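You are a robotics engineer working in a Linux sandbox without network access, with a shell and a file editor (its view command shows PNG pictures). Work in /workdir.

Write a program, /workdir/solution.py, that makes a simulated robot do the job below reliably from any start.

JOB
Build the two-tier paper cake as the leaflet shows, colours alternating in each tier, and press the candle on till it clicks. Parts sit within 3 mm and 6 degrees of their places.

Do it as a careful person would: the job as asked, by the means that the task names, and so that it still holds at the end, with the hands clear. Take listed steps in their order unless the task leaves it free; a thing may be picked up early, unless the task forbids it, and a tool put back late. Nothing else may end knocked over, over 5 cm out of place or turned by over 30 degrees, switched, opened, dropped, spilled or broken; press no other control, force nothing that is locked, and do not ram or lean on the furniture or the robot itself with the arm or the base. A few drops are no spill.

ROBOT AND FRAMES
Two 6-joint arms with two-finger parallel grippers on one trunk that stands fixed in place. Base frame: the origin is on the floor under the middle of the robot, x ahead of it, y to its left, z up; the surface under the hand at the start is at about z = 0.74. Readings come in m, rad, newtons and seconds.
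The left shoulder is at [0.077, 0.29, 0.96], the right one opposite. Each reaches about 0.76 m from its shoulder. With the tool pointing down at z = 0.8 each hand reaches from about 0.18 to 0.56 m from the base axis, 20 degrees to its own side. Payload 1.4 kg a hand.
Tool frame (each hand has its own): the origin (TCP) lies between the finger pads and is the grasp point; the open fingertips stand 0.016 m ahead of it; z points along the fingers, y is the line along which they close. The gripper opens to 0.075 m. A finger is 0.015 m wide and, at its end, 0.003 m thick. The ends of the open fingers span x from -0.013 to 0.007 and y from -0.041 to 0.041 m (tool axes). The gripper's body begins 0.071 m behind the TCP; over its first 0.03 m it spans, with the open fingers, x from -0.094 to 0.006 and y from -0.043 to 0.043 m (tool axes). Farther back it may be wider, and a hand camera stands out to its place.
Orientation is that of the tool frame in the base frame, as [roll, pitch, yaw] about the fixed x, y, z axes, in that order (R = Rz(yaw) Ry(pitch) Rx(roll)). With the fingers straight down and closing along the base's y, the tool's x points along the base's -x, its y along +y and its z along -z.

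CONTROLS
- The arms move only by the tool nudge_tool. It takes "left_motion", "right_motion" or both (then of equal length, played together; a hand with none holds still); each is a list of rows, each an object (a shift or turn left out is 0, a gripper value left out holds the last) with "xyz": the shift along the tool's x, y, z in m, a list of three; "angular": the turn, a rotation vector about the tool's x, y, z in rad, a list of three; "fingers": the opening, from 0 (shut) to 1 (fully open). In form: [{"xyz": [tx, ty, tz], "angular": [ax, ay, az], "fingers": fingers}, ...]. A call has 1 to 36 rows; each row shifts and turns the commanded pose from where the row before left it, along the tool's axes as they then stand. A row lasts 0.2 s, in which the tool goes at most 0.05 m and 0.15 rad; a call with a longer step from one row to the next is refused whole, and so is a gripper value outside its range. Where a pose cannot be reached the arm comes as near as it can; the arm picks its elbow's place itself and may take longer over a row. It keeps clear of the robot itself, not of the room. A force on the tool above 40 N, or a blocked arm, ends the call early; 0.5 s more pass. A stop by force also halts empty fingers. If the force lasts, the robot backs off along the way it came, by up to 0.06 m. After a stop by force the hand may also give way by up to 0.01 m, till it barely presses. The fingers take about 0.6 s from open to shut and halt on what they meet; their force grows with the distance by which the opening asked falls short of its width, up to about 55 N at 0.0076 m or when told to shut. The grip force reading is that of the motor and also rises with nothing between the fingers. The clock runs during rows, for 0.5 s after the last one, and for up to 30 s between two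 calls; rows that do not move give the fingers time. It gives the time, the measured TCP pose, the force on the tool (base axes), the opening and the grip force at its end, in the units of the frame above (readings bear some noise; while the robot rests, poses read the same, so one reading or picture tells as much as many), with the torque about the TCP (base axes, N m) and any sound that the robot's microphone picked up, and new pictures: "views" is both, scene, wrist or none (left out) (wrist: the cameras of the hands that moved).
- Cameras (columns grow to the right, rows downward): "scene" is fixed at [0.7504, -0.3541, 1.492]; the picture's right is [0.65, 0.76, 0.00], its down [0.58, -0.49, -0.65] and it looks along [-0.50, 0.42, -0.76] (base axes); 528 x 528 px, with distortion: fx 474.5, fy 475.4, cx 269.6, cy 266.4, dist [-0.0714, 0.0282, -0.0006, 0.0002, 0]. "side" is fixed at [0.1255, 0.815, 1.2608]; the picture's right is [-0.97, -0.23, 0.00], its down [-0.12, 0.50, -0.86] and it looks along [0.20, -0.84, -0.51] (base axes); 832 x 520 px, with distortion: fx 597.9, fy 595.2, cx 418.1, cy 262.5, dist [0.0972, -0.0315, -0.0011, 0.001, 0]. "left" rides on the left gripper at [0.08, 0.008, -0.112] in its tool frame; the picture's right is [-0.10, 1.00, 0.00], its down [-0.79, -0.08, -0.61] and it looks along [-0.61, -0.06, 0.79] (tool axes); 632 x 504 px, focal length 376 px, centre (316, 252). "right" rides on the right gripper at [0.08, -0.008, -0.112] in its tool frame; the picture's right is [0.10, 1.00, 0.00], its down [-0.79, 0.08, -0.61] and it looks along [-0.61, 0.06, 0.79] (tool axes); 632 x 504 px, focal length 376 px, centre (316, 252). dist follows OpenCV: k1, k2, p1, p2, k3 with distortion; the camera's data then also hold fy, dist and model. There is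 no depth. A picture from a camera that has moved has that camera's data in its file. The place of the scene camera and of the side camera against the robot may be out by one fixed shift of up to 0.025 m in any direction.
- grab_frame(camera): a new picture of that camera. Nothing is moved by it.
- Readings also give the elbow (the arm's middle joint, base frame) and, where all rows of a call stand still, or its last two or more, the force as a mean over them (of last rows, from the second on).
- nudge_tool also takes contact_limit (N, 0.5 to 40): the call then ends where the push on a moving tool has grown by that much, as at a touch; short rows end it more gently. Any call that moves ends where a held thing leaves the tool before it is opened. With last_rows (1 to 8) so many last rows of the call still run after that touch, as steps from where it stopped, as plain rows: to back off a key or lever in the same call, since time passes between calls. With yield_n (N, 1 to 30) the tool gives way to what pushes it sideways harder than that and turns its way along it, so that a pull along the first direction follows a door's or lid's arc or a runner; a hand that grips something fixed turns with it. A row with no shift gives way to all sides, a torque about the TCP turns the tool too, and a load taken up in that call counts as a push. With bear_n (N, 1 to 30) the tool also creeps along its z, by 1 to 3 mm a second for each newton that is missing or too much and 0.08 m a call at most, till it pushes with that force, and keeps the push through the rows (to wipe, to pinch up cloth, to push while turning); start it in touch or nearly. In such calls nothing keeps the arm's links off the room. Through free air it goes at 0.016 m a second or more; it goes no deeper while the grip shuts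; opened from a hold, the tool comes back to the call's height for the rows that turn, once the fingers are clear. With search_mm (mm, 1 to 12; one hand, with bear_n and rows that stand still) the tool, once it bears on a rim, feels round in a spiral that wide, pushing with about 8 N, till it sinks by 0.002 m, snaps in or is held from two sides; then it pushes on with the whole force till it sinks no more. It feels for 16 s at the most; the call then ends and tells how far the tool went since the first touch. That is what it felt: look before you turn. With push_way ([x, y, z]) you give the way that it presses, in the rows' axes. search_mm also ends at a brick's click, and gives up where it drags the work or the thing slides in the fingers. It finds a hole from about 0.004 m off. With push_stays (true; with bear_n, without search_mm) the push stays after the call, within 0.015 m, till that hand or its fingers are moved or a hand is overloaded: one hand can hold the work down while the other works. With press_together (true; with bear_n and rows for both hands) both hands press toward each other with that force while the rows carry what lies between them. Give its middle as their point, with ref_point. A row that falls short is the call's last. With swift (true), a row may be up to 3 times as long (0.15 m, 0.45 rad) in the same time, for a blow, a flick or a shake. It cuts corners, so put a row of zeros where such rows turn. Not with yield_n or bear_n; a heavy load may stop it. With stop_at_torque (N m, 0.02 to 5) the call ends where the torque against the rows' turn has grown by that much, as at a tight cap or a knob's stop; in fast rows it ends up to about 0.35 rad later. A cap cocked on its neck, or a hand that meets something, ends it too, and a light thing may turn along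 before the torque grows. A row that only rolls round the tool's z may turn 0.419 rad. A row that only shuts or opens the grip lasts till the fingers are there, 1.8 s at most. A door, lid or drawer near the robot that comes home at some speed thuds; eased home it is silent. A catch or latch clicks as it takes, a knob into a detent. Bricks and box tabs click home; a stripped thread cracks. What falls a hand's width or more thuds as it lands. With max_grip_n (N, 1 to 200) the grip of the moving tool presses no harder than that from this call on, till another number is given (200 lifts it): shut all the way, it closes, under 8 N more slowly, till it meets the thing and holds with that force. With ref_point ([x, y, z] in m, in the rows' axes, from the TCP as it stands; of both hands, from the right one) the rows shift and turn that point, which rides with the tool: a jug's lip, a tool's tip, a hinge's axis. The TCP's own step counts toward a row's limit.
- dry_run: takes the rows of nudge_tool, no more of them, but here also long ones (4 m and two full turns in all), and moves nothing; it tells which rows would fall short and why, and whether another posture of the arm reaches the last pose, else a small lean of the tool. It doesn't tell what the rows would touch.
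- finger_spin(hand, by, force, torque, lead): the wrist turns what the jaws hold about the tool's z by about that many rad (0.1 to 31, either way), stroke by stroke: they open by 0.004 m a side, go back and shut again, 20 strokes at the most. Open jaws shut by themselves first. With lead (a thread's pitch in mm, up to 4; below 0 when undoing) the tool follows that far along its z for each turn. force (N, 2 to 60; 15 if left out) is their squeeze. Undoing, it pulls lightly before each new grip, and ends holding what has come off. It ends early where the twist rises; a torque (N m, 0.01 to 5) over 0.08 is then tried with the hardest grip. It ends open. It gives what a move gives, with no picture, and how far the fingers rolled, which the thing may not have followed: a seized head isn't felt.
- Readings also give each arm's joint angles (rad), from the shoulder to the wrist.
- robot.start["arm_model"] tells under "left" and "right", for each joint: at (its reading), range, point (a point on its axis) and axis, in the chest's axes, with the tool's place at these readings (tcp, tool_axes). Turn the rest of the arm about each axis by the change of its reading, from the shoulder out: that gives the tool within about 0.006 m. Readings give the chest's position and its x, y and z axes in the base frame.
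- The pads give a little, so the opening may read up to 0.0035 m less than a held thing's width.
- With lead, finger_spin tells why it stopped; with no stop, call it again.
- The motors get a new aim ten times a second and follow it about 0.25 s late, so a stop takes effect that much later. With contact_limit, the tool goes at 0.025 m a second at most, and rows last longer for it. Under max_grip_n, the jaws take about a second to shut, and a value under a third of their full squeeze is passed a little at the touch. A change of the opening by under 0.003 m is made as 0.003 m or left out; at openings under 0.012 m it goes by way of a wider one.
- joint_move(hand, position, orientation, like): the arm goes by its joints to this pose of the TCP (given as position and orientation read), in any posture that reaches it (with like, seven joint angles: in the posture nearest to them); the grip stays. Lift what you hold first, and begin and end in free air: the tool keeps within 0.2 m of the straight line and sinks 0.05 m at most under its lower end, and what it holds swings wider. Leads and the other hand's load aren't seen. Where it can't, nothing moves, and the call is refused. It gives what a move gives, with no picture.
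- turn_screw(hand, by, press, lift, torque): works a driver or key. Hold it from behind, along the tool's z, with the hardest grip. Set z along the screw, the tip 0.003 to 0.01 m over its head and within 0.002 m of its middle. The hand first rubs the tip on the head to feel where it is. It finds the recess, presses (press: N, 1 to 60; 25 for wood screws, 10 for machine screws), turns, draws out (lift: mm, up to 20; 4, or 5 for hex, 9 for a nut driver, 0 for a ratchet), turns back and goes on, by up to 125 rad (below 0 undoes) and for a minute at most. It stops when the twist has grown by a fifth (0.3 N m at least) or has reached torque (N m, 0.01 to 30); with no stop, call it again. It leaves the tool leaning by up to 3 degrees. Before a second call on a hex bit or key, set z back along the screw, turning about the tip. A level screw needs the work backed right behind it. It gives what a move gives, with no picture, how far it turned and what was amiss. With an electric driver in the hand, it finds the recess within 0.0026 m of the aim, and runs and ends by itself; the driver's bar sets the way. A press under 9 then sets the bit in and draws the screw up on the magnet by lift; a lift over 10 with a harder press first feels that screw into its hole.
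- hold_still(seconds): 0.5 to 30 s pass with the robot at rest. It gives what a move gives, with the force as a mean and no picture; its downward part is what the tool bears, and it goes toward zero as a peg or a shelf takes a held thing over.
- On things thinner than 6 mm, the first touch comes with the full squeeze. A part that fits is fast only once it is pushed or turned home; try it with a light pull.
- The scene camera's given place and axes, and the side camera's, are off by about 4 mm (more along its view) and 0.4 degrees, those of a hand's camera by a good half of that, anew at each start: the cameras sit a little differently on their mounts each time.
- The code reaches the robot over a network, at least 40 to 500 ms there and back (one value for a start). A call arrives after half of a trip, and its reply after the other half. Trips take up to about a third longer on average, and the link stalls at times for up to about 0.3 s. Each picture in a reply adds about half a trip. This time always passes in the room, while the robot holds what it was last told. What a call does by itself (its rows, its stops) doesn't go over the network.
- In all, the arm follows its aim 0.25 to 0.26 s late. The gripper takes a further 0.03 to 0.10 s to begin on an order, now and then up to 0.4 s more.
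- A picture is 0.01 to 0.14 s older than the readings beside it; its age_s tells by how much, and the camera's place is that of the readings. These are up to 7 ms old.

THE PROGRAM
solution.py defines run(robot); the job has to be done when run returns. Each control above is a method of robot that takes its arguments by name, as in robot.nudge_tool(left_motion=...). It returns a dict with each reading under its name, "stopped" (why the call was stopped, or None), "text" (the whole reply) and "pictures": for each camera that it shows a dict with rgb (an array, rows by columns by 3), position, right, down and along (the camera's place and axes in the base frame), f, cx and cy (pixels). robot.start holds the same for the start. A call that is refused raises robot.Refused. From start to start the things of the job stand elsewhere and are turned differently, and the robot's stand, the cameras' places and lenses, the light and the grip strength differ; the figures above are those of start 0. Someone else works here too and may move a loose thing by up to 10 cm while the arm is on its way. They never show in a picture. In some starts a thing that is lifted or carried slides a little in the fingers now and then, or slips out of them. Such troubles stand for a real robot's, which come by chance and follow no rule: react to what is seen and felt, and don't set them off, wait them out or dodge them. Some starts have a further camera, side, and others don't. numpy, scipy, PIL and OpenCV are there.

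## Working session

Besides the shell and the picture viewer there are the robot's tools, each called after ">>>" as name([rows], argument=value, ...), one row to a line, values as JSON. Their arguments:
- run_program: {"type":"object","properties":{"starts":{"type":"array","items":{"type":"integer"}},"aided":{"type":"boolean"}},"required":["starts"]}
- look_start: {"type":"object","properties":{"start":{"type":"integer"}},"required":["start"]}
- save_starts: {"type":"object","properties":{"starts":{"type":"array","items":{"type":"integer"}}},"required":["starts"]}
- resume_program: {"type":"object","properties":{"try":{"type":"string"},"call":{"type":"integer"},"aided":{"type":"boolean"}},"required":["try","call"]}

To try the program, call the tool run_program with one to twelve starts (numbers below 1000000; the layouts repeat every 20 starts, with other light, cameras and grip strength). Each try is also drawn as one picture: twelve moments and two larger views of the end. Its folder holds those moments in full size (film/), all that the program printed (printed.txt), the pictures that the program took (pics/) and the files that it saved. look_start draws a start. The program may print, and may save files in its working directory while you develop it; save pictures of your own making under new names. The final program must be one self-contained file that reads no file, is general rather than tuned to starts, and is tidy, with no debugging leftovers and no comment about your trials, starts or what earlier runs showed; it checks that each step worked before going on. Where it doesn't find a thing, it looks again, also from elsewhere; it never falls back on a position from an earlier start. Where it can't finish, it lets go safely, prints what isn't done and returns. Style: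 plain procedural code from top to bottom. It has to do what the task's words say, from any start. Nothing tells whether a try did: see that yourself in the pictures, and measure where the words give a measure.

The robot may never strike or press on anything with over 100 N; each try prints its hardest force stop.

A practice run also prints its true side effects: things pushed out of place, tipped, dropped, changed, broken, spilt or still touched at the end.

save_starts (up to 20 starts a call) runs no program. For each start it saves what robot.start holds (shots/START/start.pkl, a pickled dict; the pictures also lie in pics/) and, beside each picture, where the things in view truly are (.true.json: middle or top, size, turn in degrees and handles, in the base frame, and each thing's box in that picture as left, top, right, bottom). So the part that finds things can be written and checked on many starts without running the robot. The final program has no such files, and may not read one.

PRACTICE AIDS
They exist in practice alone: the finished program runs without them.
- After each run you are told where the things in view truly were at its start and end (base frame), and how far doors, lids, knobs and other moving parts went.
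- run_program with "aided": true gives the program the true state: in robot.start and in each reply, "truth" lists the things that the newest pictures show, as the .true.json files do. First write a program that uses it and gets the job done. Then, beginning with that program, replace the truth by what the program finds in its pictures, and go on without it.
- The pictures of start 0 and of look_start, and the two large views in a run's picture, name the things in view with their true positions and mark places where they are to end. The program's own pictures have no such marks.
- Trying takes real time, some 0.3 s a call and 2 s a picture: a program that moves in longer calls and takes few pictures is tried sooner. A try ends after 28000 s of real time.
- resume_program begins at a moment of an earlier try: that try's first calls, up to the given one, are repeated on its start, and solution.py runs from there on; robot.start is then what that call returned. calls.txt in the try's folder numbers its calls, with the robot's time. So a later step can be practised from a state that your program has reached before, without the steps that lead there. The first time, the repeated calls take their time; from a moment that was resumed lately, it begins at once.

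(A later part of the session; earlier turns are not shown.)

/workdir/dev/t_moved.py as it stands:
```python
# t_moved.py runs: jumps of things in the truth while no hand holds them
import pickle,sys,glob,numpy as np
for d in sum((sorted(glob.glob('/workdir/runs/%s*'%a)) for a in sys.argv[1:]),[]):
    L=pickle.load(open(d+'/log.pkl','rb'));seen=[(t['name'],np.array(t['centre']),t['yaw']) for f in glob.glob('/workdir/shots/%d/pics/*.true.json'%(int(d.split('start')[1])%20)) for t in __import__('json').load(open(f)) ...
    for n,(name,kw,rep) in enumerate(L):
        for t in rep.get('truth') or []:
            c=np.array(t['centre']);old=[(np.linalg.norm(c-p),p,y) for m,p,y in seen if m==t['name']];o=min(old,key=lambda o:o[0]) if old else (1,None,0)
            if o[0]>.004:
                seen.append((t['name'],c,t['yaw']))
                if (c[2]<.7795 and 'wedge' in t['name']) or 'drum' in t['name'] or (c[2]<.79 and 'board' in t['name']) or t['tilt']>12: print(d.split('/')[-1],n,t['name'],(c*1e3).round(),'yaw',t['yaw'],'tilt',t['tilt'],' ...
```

>>> run_program(starts=[0,13,8,12,16,14], aided=true)

```text
start 0: the program ran to its end; ended at 729 s after 418 calls; force stops 0; side effects: none; picture: runs/017_start0/film.png
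truly, at the start (base frame, m): gold cake drum middle [0.27, 0.071, 0.804], turned 4.0 degrees; large pink cake wedge middle [0.211, 0.233, 0.772], turned 1.0 degrees; large brown cake wedge middle [0.213, 0.313, 0.772], turned -179.0 degrees; large pink cake wedge middle [0.307, 0.315, 0.772], turned 1.0 degrees; large brown cake wedge middle [0.208, 0.393, 0.772], turned 1.0 degrees; large pink cake wedge middle [0.309, 0.395, 0.772], turned -179.0 degrees; large brown cake wedge middle [0.312, 0.235, 0.772], turned -179.0 degrees; large pink cake wedge middle [0.407, 0.237, 0.772], turned 1.0 degrees; large brown cake wedge middle [0.409, 0.318, 0.772], turned -179.0 degrees; small tier board middle [0.389, -0.231, 0.778], turned -89.0 degrees; small yellow cake wedge middle [0.215, -0.107, 0.768], turned 10.0 degrees; small white cake wedge middle [0.217, -0.186, 0.768], turned -6.0 degrees; small yellow cake wedge middle [0.285, -0.105, 0.768], turned -10.0 degrees; small white cake wedge middle [0.219, -0.267, 0.768], turned 7.0 degrees; small yellow cake wedge middle [0.289, -0.266, 0.768], turned 13.0 degrees; small white cake wedge middle [0.287, -0.185, 0.768], turned -3.0 degrees
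truly, at the end (base frame, m): gold cake drum middle [0.27, 0.07, 0.804], turned 4.0 degrees; large pink cake wedge middle [0.269, 0.12, 0.784], turned 91.0 degrees; large brown cake wedge middle [0.235, 0.104, 0.784], turned 136.0 degrees; large pink cake wedge middle [0.271, 0.021, 0.784], turned -89.0 degrees; large brown cake wedge middle [0.236, 0.035, 0.784], turned -135.0 degrees; large pink cake wedge middle [0.22, 0.069, 0.784], turned -179.0 degrees; large brown cake wedge middle [0.305, 0.036, 0.784], turned -44.0 degrees; large pink cake wedge middle [0.32, 0.07, 0.784], turned 1.0 degrees; large brown cake wedge middle [0.305, 0.106, 0.784], turned 46.0 degrees; small tier board middle [0.27, 0.07, 0.823], turned 56.0 degrees; small yellow cake wedge middle [0.297, 0.085, 0.824], turned 29.0 degrees; small white cake wedge middle [0.217, -0.186, 0.768], turned -6.0 degrees; small yellow cake wedge middle [0.242, 0.086, 0.824], turned 149.0 degrees; small white cake wedge middle [0.219, -0.267, 0.768], turned 7.0 degrees; small yellow cake wedge middle [0.269, 0.039, 0.824], turned -91.0 degrees; small white cake wedge middle [0.287, -0.185, 0.768], turned -3.0 degrees
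the pink part slipped out of the fingers
no hand can carry the white part
calls 418 cpu 115

start 13: the program ran to its end; ended at 1075 s after 572 calls; force stops 0; side effects: none; picture: runs/017_start13/film.png
truly, at the start (base frame, m): gold cake drum middle [0.55, 0.11, 0.804], turned -90.0 degrees; large pink cake wedge middle [0.43, 0.278, 0.772], turned 0.0 degrees; large brown cake wedge middle [0.433, 0.358, 0.772], turned -180.0 degrees; large pink cake wedge middle [0.528, 0.358, 0.772], turned 0.0 degrees; large brown cake wedge middle [0.43, 0.438, 0.772], turned 0.0 degrees; large pink cake wedge middle [0.531, 0.438, 0.772], turned -180.0 degrees; large brown cake wedge middle [0.532, 0.278, 0.772], turned -180.0 degrees; large pink cake wedge middle [0.626, 0.278, 0.772], turned 0.0 degrees; large brown cake wedge middle [0.629, 0.358, 0.772], turned -180.0 degrees; small tier board middle [0.622, -0.193, 0.778], turned 171.0 degrees; small yellow cake wedge middle [0.427, -0.062, 0.768], turned 9.0 degrees; small white cake wedge middle [0.427, -0.141, 0.768], turned -7.0 degrees; small yellow cake wedge middle [0.497, -0.061, 0.768], turned -11.0 degrees; small white cake wedge middle [0.427, -0.222, 0.768], turned 6.0 degrees; small yellow cake wedge middle [0.496, -0.178, 0.768], turned -148.0 degrees; small white cake wedge middle [0.657, -0.073, 0.768], turned 1.0 degrees
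truly, at the end (base frame, m): gold cake drum middle [0.479, 0.065, 0.804], turned -91.0 degrees; large pink cake wedge middle [0.478, 0.116, 0.784], turned 91.0 degrees; large brown cake wedge middle [0.515, 0.032, 0.784], turned -45.0 degrees; large pink cake wedge middle [0.429, 0.066, 0.784], turned -179.0 degrees; large brown cake wedge middle [0.444, 0.03, 0.784], turned -135.0 degrees; large pink cake wedge middle [0.478, 0.015, 0.784], turned -91.0 degrees; large brown cake wedge middle [0.444, 0.1, 0.784], turned 136.0 degrees; large pink cake wedge middle [0.529, 0.067, 0.784], turned 1.0 degrees; large brown cake wedge middle [0.513, 0.102, 0.784], turned 47.0 degrees; small tier board middle [0.48, 0.066, 0.823], turned -159.0 degrees; small yellow cake wedge middle [0.452, 0.082, 0.824], turned 150.0 degrees; small white cake wedge middle [0.453, 0.05, 0.824], turned -151.0 degrees; small yellow cake wedge middle [0.507, 0.082, 0.824], turned 30.0 degrees; small white cake wedge middle [0.479, 0.096, 0.824], turned 91.0 degrees; small yellow cake wedge middle [0.479, 0.033, 0.824], turned -90.0 degrees; small white cake wedge middle [0.507, 0.05, 0.824], turned -30.0 degrees
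done
calls 572 cpu 94

start 8: the program ran to its end; ended at 899 s after 520 calls; force stops 0; side effects: none; picture: runs/017_start8/film.png
truly, at the start (base frame, m): gold cake drum middle [0.31, 0.136, 0.804], turned -173.0 degrees; large pink cake wedge middle [0.226, 0.301, 0.772], turned -1.0 degrees; large brown cake wedge middle [0.231, 0.381, 0.772], turned 179.0 degrees; large pink cake wedge middle [0.326, 0.379, 0.772], turned -1.0 degrees; large brown cake wedge middle [0.23, 0.461, 0.772], turned -1.0 degrees; large pink cake wedge middle [0.331, 0.459, 0.772], turned 179.0 degrees; large brown cake wedge middle [0.327, 0.299, 0.772], turned 179.0 degrees; large pink cake wedge middle [0.422, 0.297, 0.772], turned -1.0 degrees; large brown cake wedge middle [0.427, 0.377, 0.772], turned 179.0 degrees; small tier board middle [0.408, -0.174, 0.778], turned -85.0 degrees; small yellow cake wedge middle [0.215, -0.039, 0.768], turned 8.0 degrees; small white cake wedge middle [0.214, -0.118, 0.768], turned -8.0 degrees; small yellow cake wedge middle [0.286, -0.04, 0.768], turned -12.0 degrees; small white cake wedge middle [0.212, -0.199, 0.768], turned 5.0 degrees; small yellow cake wedge middle [0.295, -0.222, 0.768], turned 47.0 degrees; small white cake wedge middle [0.284, -0.12, 0.768], turned -5.0 degrees
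truly, at the end (base frame, m): gold cake drum middle [0.31, 0.136, 0.804], turned -173.0 degrees; large pink cake wedge middle [0.31, 0.186, 0.784], turned 90.0 degrees; large brown cake wedge middle [0.274, 0.172, 0.784], turned 135.0 degrees; large pink cake wedge middle [0.309, 0.087, 0.784], turned -91.0 degrees; large brown cake wedge middle [0.345, 0.171, 0.784], turned 45.0 degrees; large pink cake wedge middle [0.26, 0.137, 0.784], turned 180.0 degrees; large brown cake wedge middle [0.344, 0.101, 0.784], turned -46.0 degrees; large pink cake wedge middle [0.36, 0.136, 0.784], turned -1.0 degrees; large brown cake wedge middle [0.273, 0.102, 0.784], turned -135.0 degrees; small tier board middle [0.31, 0.137, 0.823], turned -39.0 degrees; small yellow cake wedge middle [0.338, 0.153, 0.824], turned 29.0 degrees; small white cake wedge middle [0.284, 0.122, 0.824], turned -150.0 degrees; small yellow cake wedge middle [0.31, 0.105, 0.824], turned -89.0 degrees; small white cake wedge middle [0.338, 0.122, 0.824], turned -29.0 degrees; small yellow cake wedge middle [0.283, 0.153, 0.824], turned 149.0 degrees; small white cake wedge middle [0.31, 0.168, 0.824], turned 89.0 degrees
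done
calls 520 cpu 106

start 12: the program ran to its end; ended at 993 s after 522 calls; force stops 0; side effects: none; picture: runs/017_start12/film.png
truly, at the start (base frame, m): gold cake drum middle [0.447, 0.093, 0.804], turned -90.0 degrees; large pink cake wedge middle [0.327, 0.261, 0.772], turned 0.0 degrees; large brown cake wedge middle [0.33, 0.341, 0.772], turned -180.0 degrees; large pink cake wedge middle [0.425, 0.341, 0.772], turned 0.0 degrees; large brown cake wedge middle [0.327, 0.421, 0.772], turned 0.0 degrees; large pink cake wedge middle [0.428, 0.421, 0.772], turned -180.0 degrees; large brown cake wedge middle [0.428, 0.261, 0.772], turned -180.0 degrees; large pink cake wedge middle [0.523, 0.261, 0.772], turned 0.0 degrees; large brown cake wedge middle [0.526, 0.341, 0.772], turned -180.0 degrees; small tier board middle [0.519, -0.245, 0.777], turned -32.0 degrees; small yellow cake wedge middle [0.325, -0.08, 0.768], turned 9.0 degrees; small white cake wedge middle [0.325, -0.159, 0.768], turned -7.0 degrees; small yellow cake wedge middle [0.395, -0.079, 0.768], turned -11.0 degrees; small white cake wedge middle [0.326, -0.24, 0.768], turned 6.0 degrees; small yellow cake wedge middle [0.396, -0.24, 0.768], turned 12.0 degrees; small white cake wedge middle [0.395, -0.159, 0.768], turned -4.0 degrees
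truly, at the end (base frame, m): gold cake drum middle [0.447, 0.093, 0.804], turned -90.0 degrees; large pink cake wedge middle [0.445, 0.143, 0.784], turned 91.0 degrees; large brown cake wedge middle [0.412, 0.057, 0.784], turned -135.0 degrees; large pink cake wedge middle [0.447, 0.044, 0.784], turned -90.0 degrees; large brown cake wedge middle [0.482, 0.059, 0.784], turned -45.0 degrees; large pink cake wedge middle [0.397, 0.092, 0.784], turned -179.0 degrees; large brown cake wedge middle [0.411, 0.128, 0.784], turned 136.0 degrees; large pink cake wedge middle [0.497, 0.093, 0.784], turned 0.0 degrees; large brown cake wedge middle [0.481, 0.129, 0.784], turned 46.0 degrees; small tier board middle [0.447, 0.093, 0.823], turned 13.0 degrees; small yellow cake wedge middle [0.448, 0.062, 0.824], turned -89.0 degrees; small white cake wedge middle [0.446, 0.125, 0.824], turned 93.0 degrees; small yellow cake wedge middle [0.475, 0.11, 0.824], turned 33.0 degrees; small white cake wedge middle [0.421, 0.077, 0.824], turned -149.0 degrees; small yellow cake wedge middle [0.42, 0.108, 0.824], turned 152.0 degrees; small white cake wedge middle [0.476, 0.077, 0.824], turned -28.0 degrees
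done
calls 522 cpu 78

start 16: the program ran to its end; ended at 846 s after 467 calls; force stops 0; side effects: none; picture: runs/017_start16/film.png
truly, at the start (base frame, m): gold cake drum middle [0.391, 0.13, 0.804], turned -90.0 degrees; large pink cake wedge middle [0.271, 0.297, 0.772], turned 0.0 degrees; large brown cake wedge middle [0.273, 0.377, 0.772], turned -180.0 degrees; large pink cake wedge middle [0.368, 0.378, 0.772], turned 0.0 degrees; large brown cake wedge middle [0.27, 0.457, 0.772], turned 0.0 degrees; large pink cake wedge middle [0.371, 0.458, 0.772], turned -180.0 degrees; large brown cake wedge middle [0.372, 0.298, 0.772], turned -180.0 degrees; large pink cake wedge middle [0.467, 0.299, 0.772], turned 0.0 degrees; large brown cake wedge middle [0.469, 0.379, 0.772], turned -180.0 degrees; small tier board middle [0.44, -0.134, 0.778], turned 88.0 degrees; small yellow cake wedge middle [0.27, -0.043, 0.768], turned 9.0 degrees; small white cake wedge middle [0.27, -0.122, 0.768], turned -7.0 degrees; small yellow cake wedge middle [0.34, -0.042, 0.768], turned -11.0 degrees; small white cake wedge middle [0.271, -0.203, 0.768], turned 6.0 degrees; small yellow cake wedge middle [0.341, -0.203, 0.768], turned 12.0 degrees; small white cake wedge middle [0.34, -0.122, 0.768], turned -4.0 degrees
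truly, at the end (base frame, m): gold cake drum middle [0.391, 0.13, 0.804], turned -90.0 degrees; large pink cake wedge middle [0.391, 0.081, 0.784], turned -89.0 degrees; large brown cake wedge middle [0.425, 0.166, 0.784], turned 47.0 degrees; large pink cake wedge middle [0.442, 0.132, 0.784], turned 0.0 degrees; large brown cake wedge middle [0.357, 0.094, 0.784], turned -134.0 degrees; large pink cake wedge middle [0.342, 0.129, 0.784], turned -179.0 degrees; large brown cake wedge middle [0.428, 0.097, 0.784], turned -45.0 degrees; large pink cake wedge middle [0.39, 0.179, 0.784], turned 92.0 degrees; large brown cake wedge middle [0.355, 0.164, 0.784], turned 136.0 degrees; small tier board middle [0.391, 0.131, 0.823], turned 103.0 degrees; small yellow cake wedge middle [0.364, 0.146, 0.824], turned 151.0 degrees; small white cake wedge middle [0.418, 0.115, 0.824], turned -29.0 degrees; small yellow cake wedge middle [0.418, 0.147, 0.824], turned 32.0 degrees; small white cake wedge middle [0.364, 0.115, 0.824], turned -150.0 degrees; small yellow cake wedge middle [0.392, 0.098, 0.824], turned -90.0 degrees; small white cake wedge middle [0.391, 0.162, 0.824], turned 91.0 degrees
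done
calls 467 cpu 82

start 14: the program ran to its end; ended at 1278 s after 577 calls; force stops 0; side effects: none; picture: runs/017_start14/film.png
truly, at the start (base frame, m): gold cake drum middle [0.505, 0.076, 0.804], turned -90.0 degrees; large pink cake wedge middle [0.386, 0.245, 0.772], turned 0.0 degrees; large brown cake wedge middle [0.39, 0.325, 0.772], turned 180.0 degrees; large pink cake wedge middle [0.485, 0.324, 0.772], turned 0.0 degrees; large brown cake wedge middle [0.387, 0.405, 0.772], turned 0.0 degrees; large pink cake wedge middle [0.488, 0.404, 0.772], turned 180.0 degrees; large brown cake wedge middle [0.488, 0.244, 0.772], turned 180.0 degrees; large pink cake wedge middle [0.582, 0.244, 0.772], turned 0.0 degrees; large brown cake wedge middle [0.586, 0.324, 0.772], turned 180.0 degrees; small tier board middle [0.552, -0.224, 0.778], turned -90.0 degrees; small yellow cake wedge middle [0.381, -0.096, 0.768], turned 9.0 degrees; small white cake wedge middle [0.381, -0.175, 0.768], turned -7.0 degrees; small yellow cake wedge middle [0.451, -0.095, 0.768], turned -11.0 degrees; small white cake wedge middle [0.381, -0.255, 0.768], turned 6.0 degrees; small yellow cake wedge middle [0.451, -0.256, 0.768], turned 12.0 degrees; small white cake wedge middle [0.451, -0.175, 0.768], turned -4.0 degrees
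truly, at the end (base frame, m): gold cake drum middle [0.505, 0.076, 0.804], turned -90.0 degrees; large pink cake wedge middle [0.505, 0.027, 0.784], turned -90.0 degrees; large brown cake wedge middle [0.54, 0.111, 0.784], turned 45.0 degrees; large pink cake wedge middle [0.505, 0.126, 0.784], turned 90.0 degrees; large brown cake wedge middle [0.54, 0.042, 0.784], turned -45.0 degrees; large pink cake wedge middle [0.456, 0.076, 0.784], turned -180.0 degrees; large brown cake wedge middle [0.47, 0.041, 0.784], turned -135.0 degrees; large pink cake wedge middle [0.554, 0.077, 0.784], turned 0.0 degrees; large brown cake wedge middle [0.469, 0.111, 0.784], turned 136.0 degrees; small tier board middle [0.506, 0.077, 0.823], turned -65.0 degrees; small yellow cake wedge middle [0.534, 0.093, 0.824], turned 30.0 degrees; small white cake wedge middle [0.506, 0.108, 0.824], turned 87.0 degrees; small yellow cake wedge middle [0.505, 0.045, 0.824], turned -91.0 degrees; small white cake wedge middle [0.479, 0.061, 0.824], turned -152.0 degrees; small yellow cake wedge middle [0.479, 0.093, 0.824], turned 147.0 degrees; small white cake wedge middle [0.532, 0.061, 0.824], turned -30.0 degrees
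done
calls 577 cpu 83
```

```bash
cd /workdir; python3 dev/ev.py 017; python3 dev/t_moved.py 017 | grep -v -E "\[ *[0-9]+\. +-?[0-9]+\. +(8[5-9]|9)[0-9]+\.\]"
```

```text
017_start0  large 8/8 max 0.9mm 0.8deg tilt 0 small 3/6 max 0.9mm 0.2deg tilt 0 phase -1.7 | plans 15 relay 0 nopick ['169'] slip ['105'] stop [] reach [] heard [] ['misfits []'] ['no hand can carry the white part', 'calls 418 cpu 115']
017_start12  large 8/8 max 1.3mm 0.9deg tilt 0 small 6/6 max 1.4mm 1.6deg tilt 0 phase 0.5 | plans 16 relay 0 nopick [] slip [] stop [] reach [] heard [('513', 'snap')] ['misfits []'] ['done', 'calls 522 cpu 78']
017_start13  large 8/8 max 1.7mm 1.8deg tilt 0 small 6/6 max 1.7mm 1.1deg tilt 0 phase -0.6 | plans 17 relay 0 nopick [] slip [] stop [] reach [] heard [('560', 'snap')] ['misfits []'] ['done', 'calls 572 cpu 94']
017_start14  large 8/8 max 0.9mm 0.6deg tilt 0 small 6/6 max 2.0mm 2.4deg tilt 0 phase -1.0 | plans 18 relay 0 nopick ['129'] slip [] stop [] reach [] heard [('565', 'snap')] ['misfits []'] ['done', 'calls 577 cpu 83']
017_start16  large 8/8 max 1.6mm 1.6deg tilt 0 small 6/6 max 1.2mm 1.4deg tilt 0 phase -1.0 | plans 16 relay 0 nopick [] slip [] stop [] reach [] heard [('458', 'snap')] ['misfits []'] ['done', 'calls 467 cpu 82']
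017_start8  large 8/8 max 1.7mm 0.7deg tilt 0 small 6/6 max 2.4mm 1.1deg tilt 0 phase 0.8 | plans 16 relay 0 nopick [] slip [] stop [] reach [] heard [('511', 'snap')] ['misfits []'] ['done', 'calls 520 cpu 106']
017_start0 105 large pink cake wedge [216. 228. 772.] yaw 5.0 tilt 0 from [0.211 0.233 0.772] 1.0
017_start0 168 large brown cake wedge [260. 351. 772.] yaw 1.0 tilt 0 from [0.213 0.313 0.772] -179.0
017_start13 8 gold cake drum [479.  65. 804.] yaw -91.0 tilt 0 from [0.55  0.11  0.804] -90.0
017_start13 313 small tier board [ 622. -192.  787.] yaw 171.0 tilt 0 from [ 0.619 -0.194  0.792] 171.0
017_start14 128 large pink cake wedge [566. 218. 772.] yaw 4.0 tilt 0 from [0.582 0.244 0.772] 0.0
017_start16 257 small tier board [ 438. -131.  789.] yaw 88.0 tilt 7 from [ 0.44  -0.134  0.778] 88.0
```

```bash
cd /workdir && wc -l src/*.py && cat src/p1*.py src/p2*.py src/p3*.py
```

```text
   79 src/p1_geometry.py
  179 src/p2_models.py
  124 src/p3_arms.py
  472 src/p4_vision.py
  196 src/p5_motion.py
  138 src/p6_plan.py
  403 src/p7_job.py
 1591 total
"""Build the two-tier paper cake and press the candle on.

The hand cameras fit outline models of the parts. One Kalman filter holds the poses of the
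parts together with the errors of both arms, so every picture also calibrates the arm.
Lengths are in millimetres and angles in radians.
"""
import cv2
import numpy as np
from numpy.linalg import inv, norm
from scipy.optimize import linear_sum_assignment
from scipy.spatial.transform import Rotation

HANDS = ("left", "right")
UP = np.array([0.0, 0.0, 1.0])
NONE = np.zeros(3)
DEGREE = np.pi / 180
TRAY_HEIGHT = 745.0

state = {}


# ---------------------------------------------------------------- frames

def rotation(vector):
    return cv2.Rodrigues(np.array(vector, float))[0]


def rotation_vector(matrix):
    return Rotation.from_matrix(matrix[:3, :3]).as_rotvec()


def frame(place=NONE, turn=NONE):
    pose = np.eye(4)
    pose[:3, :3] = rotation(turn) if np.ndim(turn) == 1 else turn
    pose[:3, 3] = place
    return pose


def shifted(pose, shift):
    return frame(shift) @ pose


def carried(pose, points):
    return np.asarray(points) @ pose[:3, :3].T + pose[:3, 3]


def skew(v):
    return np.array([[0, -v[2], v[1]], [v[2], 0, -v[0]], [-v[1], v[0], 0]])


def adjoint(pose):
    """Map a small shift and turn in the axes of pose to a twist about the base origin."""
    matrix = np.zeros((6, 6))
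    matrix[:3, :3] = matrix[3:, 3:] = pose[:3, :3]
    matrix[:3, 3:] = skew(pose[:3, 3]) @ pose[:3, :3]
    return matrix


def angle_about(axis, a, b):
    return np.arctan2(axis @ skew(a) @ b, a @ b - (a @ axis) * (b @ axis))


def wrapped(angle):
    return (angle + np.pi) % (2 * np.pi) - np.pi


def heading(pose):
    return np.arctan2(pose[1, 0], pose[0, 0])


def tilt(pose):
    return np.arccos(np.clip(pose[2, 2], -1, 1))


def between(a, b, share):
    turn = rotation_vector(a[:3, :3].T @ b[:3, :3])
    return frame(a[:3, 3] + share * (b[:3, 3] - a[:3, 3]), a[:3, :3] @ rotation(share * turn))


# ---------------------------------------------------------------- models of the parts

# log(R/G), log(B/G) and log(G) against the tray's teal, then the spread of each
COLOURS = {
    "any": (0.00, 0.00, 0.00, 9.0, 9.0, 9.0),
    "teal": (0.00, 0.00, -0.10, 0.06, 0.06, 0.6),
    "gold": (0.45, -0.77, -0.35, 0.10, 0.14, 0.8),
    "paper": (0.23, -0.05, 0.05, 0.09, 0.11, 0.6),
    "tube": (0.23, -0.08, -0.30, 0.10, 0.14, 0.7),
    "wood": (0.40, -0.35, -0.40, 0.13, 0.18, 0.8),
    "blue": (-0.25, 0.37, -0.65, 0.16, 0.11, 0.8),
    "wax": (-0.03, 0.22, -0.45, 0.22, 0.13, 0.8),
    "flame": (0.70, -1.10, -0.45, 0.14, 0.30, 0.8),
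    "finger": (0.22, -0.05, -1.60, 0.16, 0.16, 0.6),
    "pink": (0.61, 0.13, -0.25, 0.12, 0.07, 0.7),
    "pink rose": (1.30, 0.28, -1.60, 0.30, 0.16, 0.8),
    "brown": (0.55, -0.20, -0.95, 0.09, 0.08, 0.6),
    "brown rose": (0.30, -0.18, -0.40, 0.10, 0.09, 0.7),
    "yellow": (0.37, -0.90, -0.05, 0.08, 0.16, 0.65),
    "yellow rose": (0.85, -0.69, -0.90, 0.18, 0.20, 0.7),
    "white": (0.24, -0.03, 0.05, 0.07, 0.06, 0.6),
    "white rose": (0.76, 0.20, -0.90, 0.18, 0.10, 0.7),
}
COLOUR_TABLE = np.array(list(COLOURS.values()), np.float32)
COLOUR = {name: index for index, name in enumerate(COLOURS)}


def line(a, b, count, inward, facing, colour):
    """Outline samples: point, tangent, way into the coloured face, face normal, colour."""
    a, b = np.array(a, float), np.array(b, float)
    return [np.r_[a + (i + 0.5) / count * (b - a), (b - a) / norm(b - a), inward, facing, COLOUR[colour]]
            for i in range(count)]


def spokes(count, half=np.pi):
    angles = ((np.arange(count) + 0.5) / count * 2 - 1) * half
    return np.c_[np.cos(angles), np.sin(angles), np.zeros(count)]


def circle(radius, z, count, inward, facing, colour, x=0.0, half=np.pi):
    """As line; inward is (radial, upward) and facing is radial."""
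    return [np.r_[radius * out + (x, 0, z), skew(UP) @ out, inward[0] * out + inward[1] * UP,
                  facing * out, COLOUR[colour]] for out in spokes(count, half)]


def patch(radii, z, count, colour, x=0.0, half=np.pi, sign=1):
    """Samples of a level face: point and colour; a negative colour must be absent there."""
    return [np.r_[radius * out + (x, 0, z), sign * COLOUR[colour]]
            for radius in radii for out in spokes(count, half)]


def prism(corners, low, high):
    """A convex solid as planes: outward normal and offset."""
    corners = np.array(corners, float)[:, :2]
    sides = np.roll(corners, -1, 0) - corners
    normals = np.c_[sides[:, 1], -sides[:, 0]] / norm(sides, axis=1)[:, None]
    walls = np.c_[normals, np.zeros(len(corners)), (normals * corners).sum(1)]
    return np.vstack([walls, (0, 0, 1, high), (0, 0, -1, -low)])


def cylinder(radius, low, high, x=0.0, count=12):
    return prism(radius * spokes(count) + (x, 0, 0), low, high)


def wedge_model(colour, tip, corner, radius, height, rose_x):
    rose, rose_top = colour + " rose", height + 13.7
    bend = ((radius - corner[0]) ** 2 + corner[1] ** 2) / (2 * (radius - corner[0]))
    half, count = np.arcsin(corner[1] / bend), round(radius / 4.3)
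    edges = circle(bend, height, count, (-1, 0), 0, colour, radius - bend, half)
    edges += line((tip[0], -tip[1], height), (*tip, height), 3, (1, 0, 0), NONE, colour)
    edges += circle(9.3, height, 16, (0, 1), 1, rose, rose_x)
    faces = patch([3], rose_top, 4, rose, rose_x) + patch([6.5], rose_top, 8, rose, rose_x)
    faces += patch([radius + 5], height, 5, colour, half=0.35, sign=-1)
    for side in (-1, 1):
        a, b = np.array([tip[0], side * tip[1], 0]), np.array([corner[0], side * corner[1], 0])
        out = side * skew(UP) @ (b - a) / norm(b - a)
        top = height * UP
        edges += line(a + top, b + top, count, -out, NONE, colour) + line(a, b, count, UP, out, "any")
        for foot in (a, b):
            edges += line(foot, foot + top, 6, (0.6 * radius, 0, 0) - foot, NONE, "any")
        for share in np.linspace(0.1, 0.92, 8):
            point = a + share * (b - a) + top
            faces += [np.r_[point - 3.5 * out, COLOUR[colour]], np.r_[point + 4 * out, -COLOUR[colour]]]
    outline = np.vstack([(*tip, 0), (tip[0], -tip[1], 0),
                         bend * spokes(5, half * 1.25) + (radius - bend, 0, 0)])
    return {"edges": np.array(edges), "faces": np.array(faces), "round": False,
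            "posts": [(rose_x, 9.3, height + 2, rose_top - 2, 3, rose)],
            "solids": [prism(outline, 0, height), cylinder(9, height, rose_top, rose_x)],
            "bulk": np.array([(rose_x, 9, rose_top), (0.67 * radius, 1.15 * corner[1], height - 4),
                              (0.33 * radius, 18, height - 4)]),
            "middle": np.array([(tip[0] + radius) / 2, 0, height / 2]), "size": radius * 0.53,
            "grip": np.array([rose_x, 0, height + 2.5]), "width": 18.0, "height": height,
            "aside": 2 + radius / 10, "rise": 60.0}


def plate_model(radius, floor, rim, hub, hub_top):
    inner, outer, rim_top = rim
    count = round(radius * 1.25)
    edges = circle(radius, 0, count, (0, 1), 1, "any")
    edges += circle(outer, rim_top, count, (-1, 0), 0, "paper") + circle(inner, rim_top, count, (1, 0), 0, "paper")
    edges += circle(inner, floor, count, (-1, 0), -1, "gold")
    edges += circle(hub, hub_top, 20, (-1, 0), 0, "paper") + circle(hub, floor, 20, (1, 0), 1, "gold")
    faces = patch([inner * 0.6, inner - 7], floor, 20, "gold") + patch([hub - 3.5], hub_top, 6, "paper")
    faces += patch([radius + 8], 0, 20, "gold", sign=-1)
    return {"edges": np.array(edges), "faces": np.array(faces), "round": True,
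            "posts": [(0, hub, floor, hub_top, 10, "tube")],
            "solids": [cylinder(hub, floor, hub_top), cylinder(radius - 0.5, 0, floor - 0.5, count=24)],
            "bulk": np.array([(0, radius, rim_top), (0, hub, hub_top)]),
            "middle": np.array([0, 0, floor]), "size": radius, "floor": floor, "rim": rim_top, "hub": hub_top}


def drum_model():
    model = plate_model(96.6, 12.1, (86.7, 90.4, 18.9), 12.5, 52.3)
    model["posts"] += [(0, 4, 52.3, 103, 12, "wood"), (0, 4, 104, 113, 6, "wood")]
    model["solids"].append(cylinder(4, 52.3, 118))
    return {**model, "bulk": np.vstack([model["bulk"], (0, 4, 118)])}


def board_model():
    model = plate_model(56.2, 3.0, (52.4, 55.8, 8.9), 10.55, 50.6)
    model["edges"] = np.vstack([model["edges"], circle(4.4, 50.6, 12, (1, 0), 0, "paper")])
    return {**model, "grip": np.array([0, 0, 32.0]), "width": 21.1, "aside": 0.0, "rise": 78.0, "hover": 14.0}


def candle_model():
    edges = circle(11, 0, 20, (0, 1), 1, "any") + circle(11, 3.85, 20, (-1, 0), -1, "gold")
    edges += circle(7.4, 3.85, 16, (0, 1), 1, "blue") + circle(7.4, 45.1, 16, (-1, 0), 0, "blue")
    edges += circle(7.5, 15, 14, (0, -1), 1, "blue") + circle(7.5, 37.5, 14, (0, 1), 1, "blue")
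    faces = sum((patch([4], z, 4, "wax") for z in (10, 18, 26, 34)), []) + patch([4], 41, 6, "blue")
    faces += patch([1], 58, 3, "flame") + patch([14], 4, 8, "blue", sign=-1)
    return {"edges": np.array(edges), "faces": np.array(faces), "round": True,
            "posts": [(0, 7.4, 3.85, 45.1, 16, "wax"), (0, 4.1, 53, 58, 3, "flame")],
            "solids": [cylinder(7.4, 3.85, 45.1), cylinder(4, 45.1, 67), cylinder(11, 0, 3.85)],
            "bulk": np.array([(0, 11, 67)]),
            "middle": np.array([0, 0, 25.0]), "size": 14.0, "grip": np.array([0, 0, 7.0]), "width": 14.8,
            "aside": 0.0, "rise": 42.0, "hover": 28.0}


def finger_model(side):
    inward = np.array([0, -side, 0])
    edges = line((6.8, side * 2.7, 15.8), (6.8, side * 7.5, -11.2), 12, inward, NONE, "finger")
    edges += line((6.8, side * 7.5, -11.2), (6.8, side * 19, -38.7), 11, inward, NONE, "finger")
    edges += line((6.8, 0, 15.8), (6.8, side * 2.7, 15.8), 2, -UP, NONE, "finger")
    edges += line((6.8, 0, 15.8), (-5.8, 0, 15.8), 5, -inward, NONE, "finger")
    edges += line((-5.8, 0, 15.8), (-40.1, side * 1.5, -24.2), 16, -inward, NONE, "finger")
    return {"edges": np.array(edges), "posts": [], "middle": NONE}


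def gripper_solids(gap):
    """The fingers and the body of the gripper, in the tool frame."""
    solids = [np.array([(1, 0, 0, 7), (-1, 0, 0, 94), (0, 1, 0, 48), (0, -1, 0, 48), (0, 0, 1, -58), (0, 0, -1, 200)])]
    for side in (-1, 1):
        for thick, slope, low, high in ((5.6, 0.18, -11.5, 16), (2.8, 0.42, -60, -11.5)):
            planes = np.array([(1, 0, 0, 7), (-1, 0, 0.95, 22), (0, 0, 1, high), (0, 0, -1, -low),
                               (0, -side, 0, -gap / 2), (0, side, slope, gap / 2 + thick)])
            solids.append(planes / norm(planes[:, :3], axis=1)[:, None])
    return solids


def gripper_points(gap):
    """Points all over the fingers, the gripper's body and the camera, in the tool frame."""
    points = [(x, y, z) for x in np.linspace(-94, 7, 11) for y in np.linspace(-48, 48, 11) for z in (-71, -105)]
    points += [(x, y, z) for x in np.linspace(15, 110, 10) for y in np.linspace(-32, 32, 7)
               for z in (-112 + 0.7 * max(min(x, 95) - 70, 0), -135)]
    for z in np.linspace(16, -68, 11):
        thick = max(5.6 - 0.18 * z, 2.8 - 0.42 * z)
        points += [(x, side * (gap / 2 + y), z) for x in np.linspace(0.95 * z - 22, 7, int(3 + (16 - z) / 9))
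                   for y in (0, thick / 2, thick) for side in (-1, 1)]
    return np.array(points)


MODELS = {"drum": drum_model(), "board": board_model(), "candle": candle_model(),
          "finger+": finger_model(1), "finger-": finger_model(-1)}
LARGE, SMALL = ("pink", "brown"), ("yellow", "white")
MODELS.update({name: wedge_model(name, (12.2, 5.07), (78.55, 32.59), 85, 39.7, 68.9) for name in LARGE})
MODELS.update({name: wedge_model(name, (11.6, 6.06), (45.27, 25.47), 52, 31.7, 36.3) for name in SMALL})
KIT = ["drum"] + 4 * ["pink"] + 4 * ["brown"] + ["board"] + 3 * ["yellow"] + 3 * ["white"] + ["candle"]


# ---------------------------------------------------------------- arms

# The errors of an arm, as the filter holds them.
OFFSET, SAG, STAND, PLAY, MOUNT = slice(0, 6), slice(6, 12), slice(12, 18), slice(18, 24), slice(24, 30)
ERROR_SPREAD = np.r_[[0.035] * 6, 0, 2e-5, 3e-5, 8e-5, 8e-5, 0, [20] * 3, [0.012] * 3,
                     [0.6] * 3, [0.0035] * 3, [1.5] * 3, [0.003] * 3]
ARM_SIZE = len(ERROR_SPREAD)
JOINTS = [0, 1, 3, 4, 5, 6]
LEAST_BEND = 0.25
# A joint starts to turn when its aim is FRICTION away from the middle of its dead band, which lies at LEAD.
FRICTION = np.array([0.008, 0.019, 0.015, 0.015, 0.013, 0.016])
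LEAD = np.array([0, -0.004, -0.001, -0.002, 0, 0])
STIFFNESS = 1000 * np.array([72, 72, 72, 24, 10, 10])


def read_pose(reply, hand):
    turn = Rotation.from_euler("xyz", reply[hand + "_orientation"]).as_matrix()
    return frame(1000 * np.array(reply[hand + "_position"]), turn)


def camera_pose(picture):
    axes = np.transpose([picture["right"], picture["down"], picture["along"]])
    return frame(1000 * np.array(picture["position"]), Rotation.from_matrix(axes).as_matrix())


def load_arm(start, hand):
    model, chest = start["arm_model"][hand], np.array(start["chest position"])
    axes = np.array(model["axis"])[JOINTS]
    axes /= norm(axes, axis=1)[:, None]
    points = 1000 * (np.array(model["point"])[JOINTS] + chest)
    tool = Rotation.from_matrix(np.transpose(model["tool_axes"])).as_matrix()
    first = HANDS.index(hand) * ARM_SIZE
    return {"at": np.array(model["at"])[JOINTS], "range": np.array(model["range"])[JOINTS],
            "axes": axes, "points": points, "tool": frame(1000 * (model["tcp"] + chest), tool),
            "wrist": points[5] + axes[5] * (axes[5] @ (points[4] - points[5])),
            "mount": inv(read_pose(start, hand)) @ camera_pose(start["pictures"][hand]),
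            "errors": np.zeros(ARM_SIZE), "columns": slice(first, first + ARM_SIZE),
            "command": read_pose(start, hand), "lead": LEAD.copy(), "friction": FRICTION.copy(),
            "teal": np.array([-0.2, -0.01, 4.92, 1.0])}


def chain(arm, joints):
    """The tool's pose by the arm model, and the twist of each joint."""
    pose, twists = np.eye(4), np.zeros((6, 6))
    for i, (axis, point) in enumerate(zip(arm["axes"], arm["points"])):
        twists[3:, i] = pose[:3, :3] @ axis
        twists[:3, i] = skew(carried(pose, point)) @ twists[3:, i]
        turn = rotation(axis * (joints[i] - arm["at"][i]))
        pose = pose @ frame(point - turn @ point, turn)
    return pose @ arm["tool"], twists


def model_joints(arm, tool):
    """Invert chain. A pose beyond reach is drawn in; also give by how much."""
    (swing, pitch, _, _, yaw, roll), points = arm["axes"], arm["points"]
    motion = tool @ inv(arm["tool"])
    wrist = carried(motion, arm["wrist"]) - points[0]
    base = angle_about(swing, arm["wrist"] - points[0], wrist)
    back = rotation(-base * swing)
    turn = back @ motion[:3, :3]
    total = angle_about(pitch, skew(pitch) @ roll, skew(pitch) @ turn @ roll)
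    turn = rotation(-total * pitch) @ turn
    fifth = angle_about(yaw, roll, turn @ roll)
    sixth = angle_about(roll, yaw, rotation(-fifth * yaw) @ turn @ yaw)
    upper, fore = points[2] - points[1], points[3] - points[2]
    span = points[0] + back @ wrist + rotation(total * pitch) @ (points[3] - arm["wrist"]) - points[1]
    squares, product = upper @ upper + fore @ fore, 2 * norm(upper) * norm(fore)
    room = np.sqrt(max(squares + product * np.cos(LEAST_BEND) - span[2] ** 2, 1.0))
    short = max(norm(span[:2]) - room, 0.0)
    span[:2] *= 1 - short / norm(span[:2])
    elbow = np.arccos(np.clip((span @ span - squares) / product, -1, 1)) - angle_about(pitch, upper, fore)
    shoulder = angle_about(pitch, upper + rotation(elbow * pitch) @ fore, span)
    joints = arm["at"] + (base, shoulder, elbow, total - shoulder - elbow, fifth, sixth)
    return wrapped(joints), short


def levers(arm, joints):
    """How fast each joint lifts the gripper's weight."""
    pose, twists = chain(arm, joints)
    return twists[2] - skew(carried(pose, (-40, 0, -100)))[2] @ twists[3:]


def friction_at(arm, joints):
    """The shoulder's friction grows with its load."""
    return arm["friction"] * (1, 0.37 + abs(levers(arm, joints)[1]) / 475, 1, 1, 1, 1)


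def corrections(arm):
    errors, shoulder = arm["errors"], frame(arm["points"][0])
    return shoulder @ frame(*errors[STAND].reshape(2, 3)) @ inv(shoulder), frame(*errors[PLAY].reshape(2, 3))


def true_tool(arm, joints):
    """The tool's true pose at these readings, and its twist for each error of the arm."""
    lever, (stand, play) = levers(arm, joints), corrections(arm)
    pose, twists = chain(arm, joints + arm["errors"][OFFSET] + arm["errors"][SAG] * lever)
    pose, twists = stand @ pose @ play, adjoint(stand) @ twists
    return pose, np.hstack([twists, twists * lever, adjoint(frame(arm["points"][0])), adjoint(pose), np.zeros((6, 6))])


def joints_for(arm, tool):
    """Invert true_tool; also give how far the pose lies beyond reach."""
    stand, play = corrections(arm)
    joints, short = model_joints(arm, inv(stand) @ tool @ inv(play))
    joints = joints - arm["errors"][OFFSET]
    return joints - arm["errors"][SAG] * levers(arm, joints), short


def joint_room(arm, joints):
    return min((joints - arm["range"][:, 0]).min(), (arm["range"][:, 1] - joints).min())


def joints_now(hand):
    return model_joints(state[hand], read_pose(state["reply"], hand))[0]


def tool_now(hand):
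    return true_tool(state[hand], joints_now(hand))[0]


def gap_now(hand):
    return 1000 * state["reply"][hand + "_finger_gap"]
```

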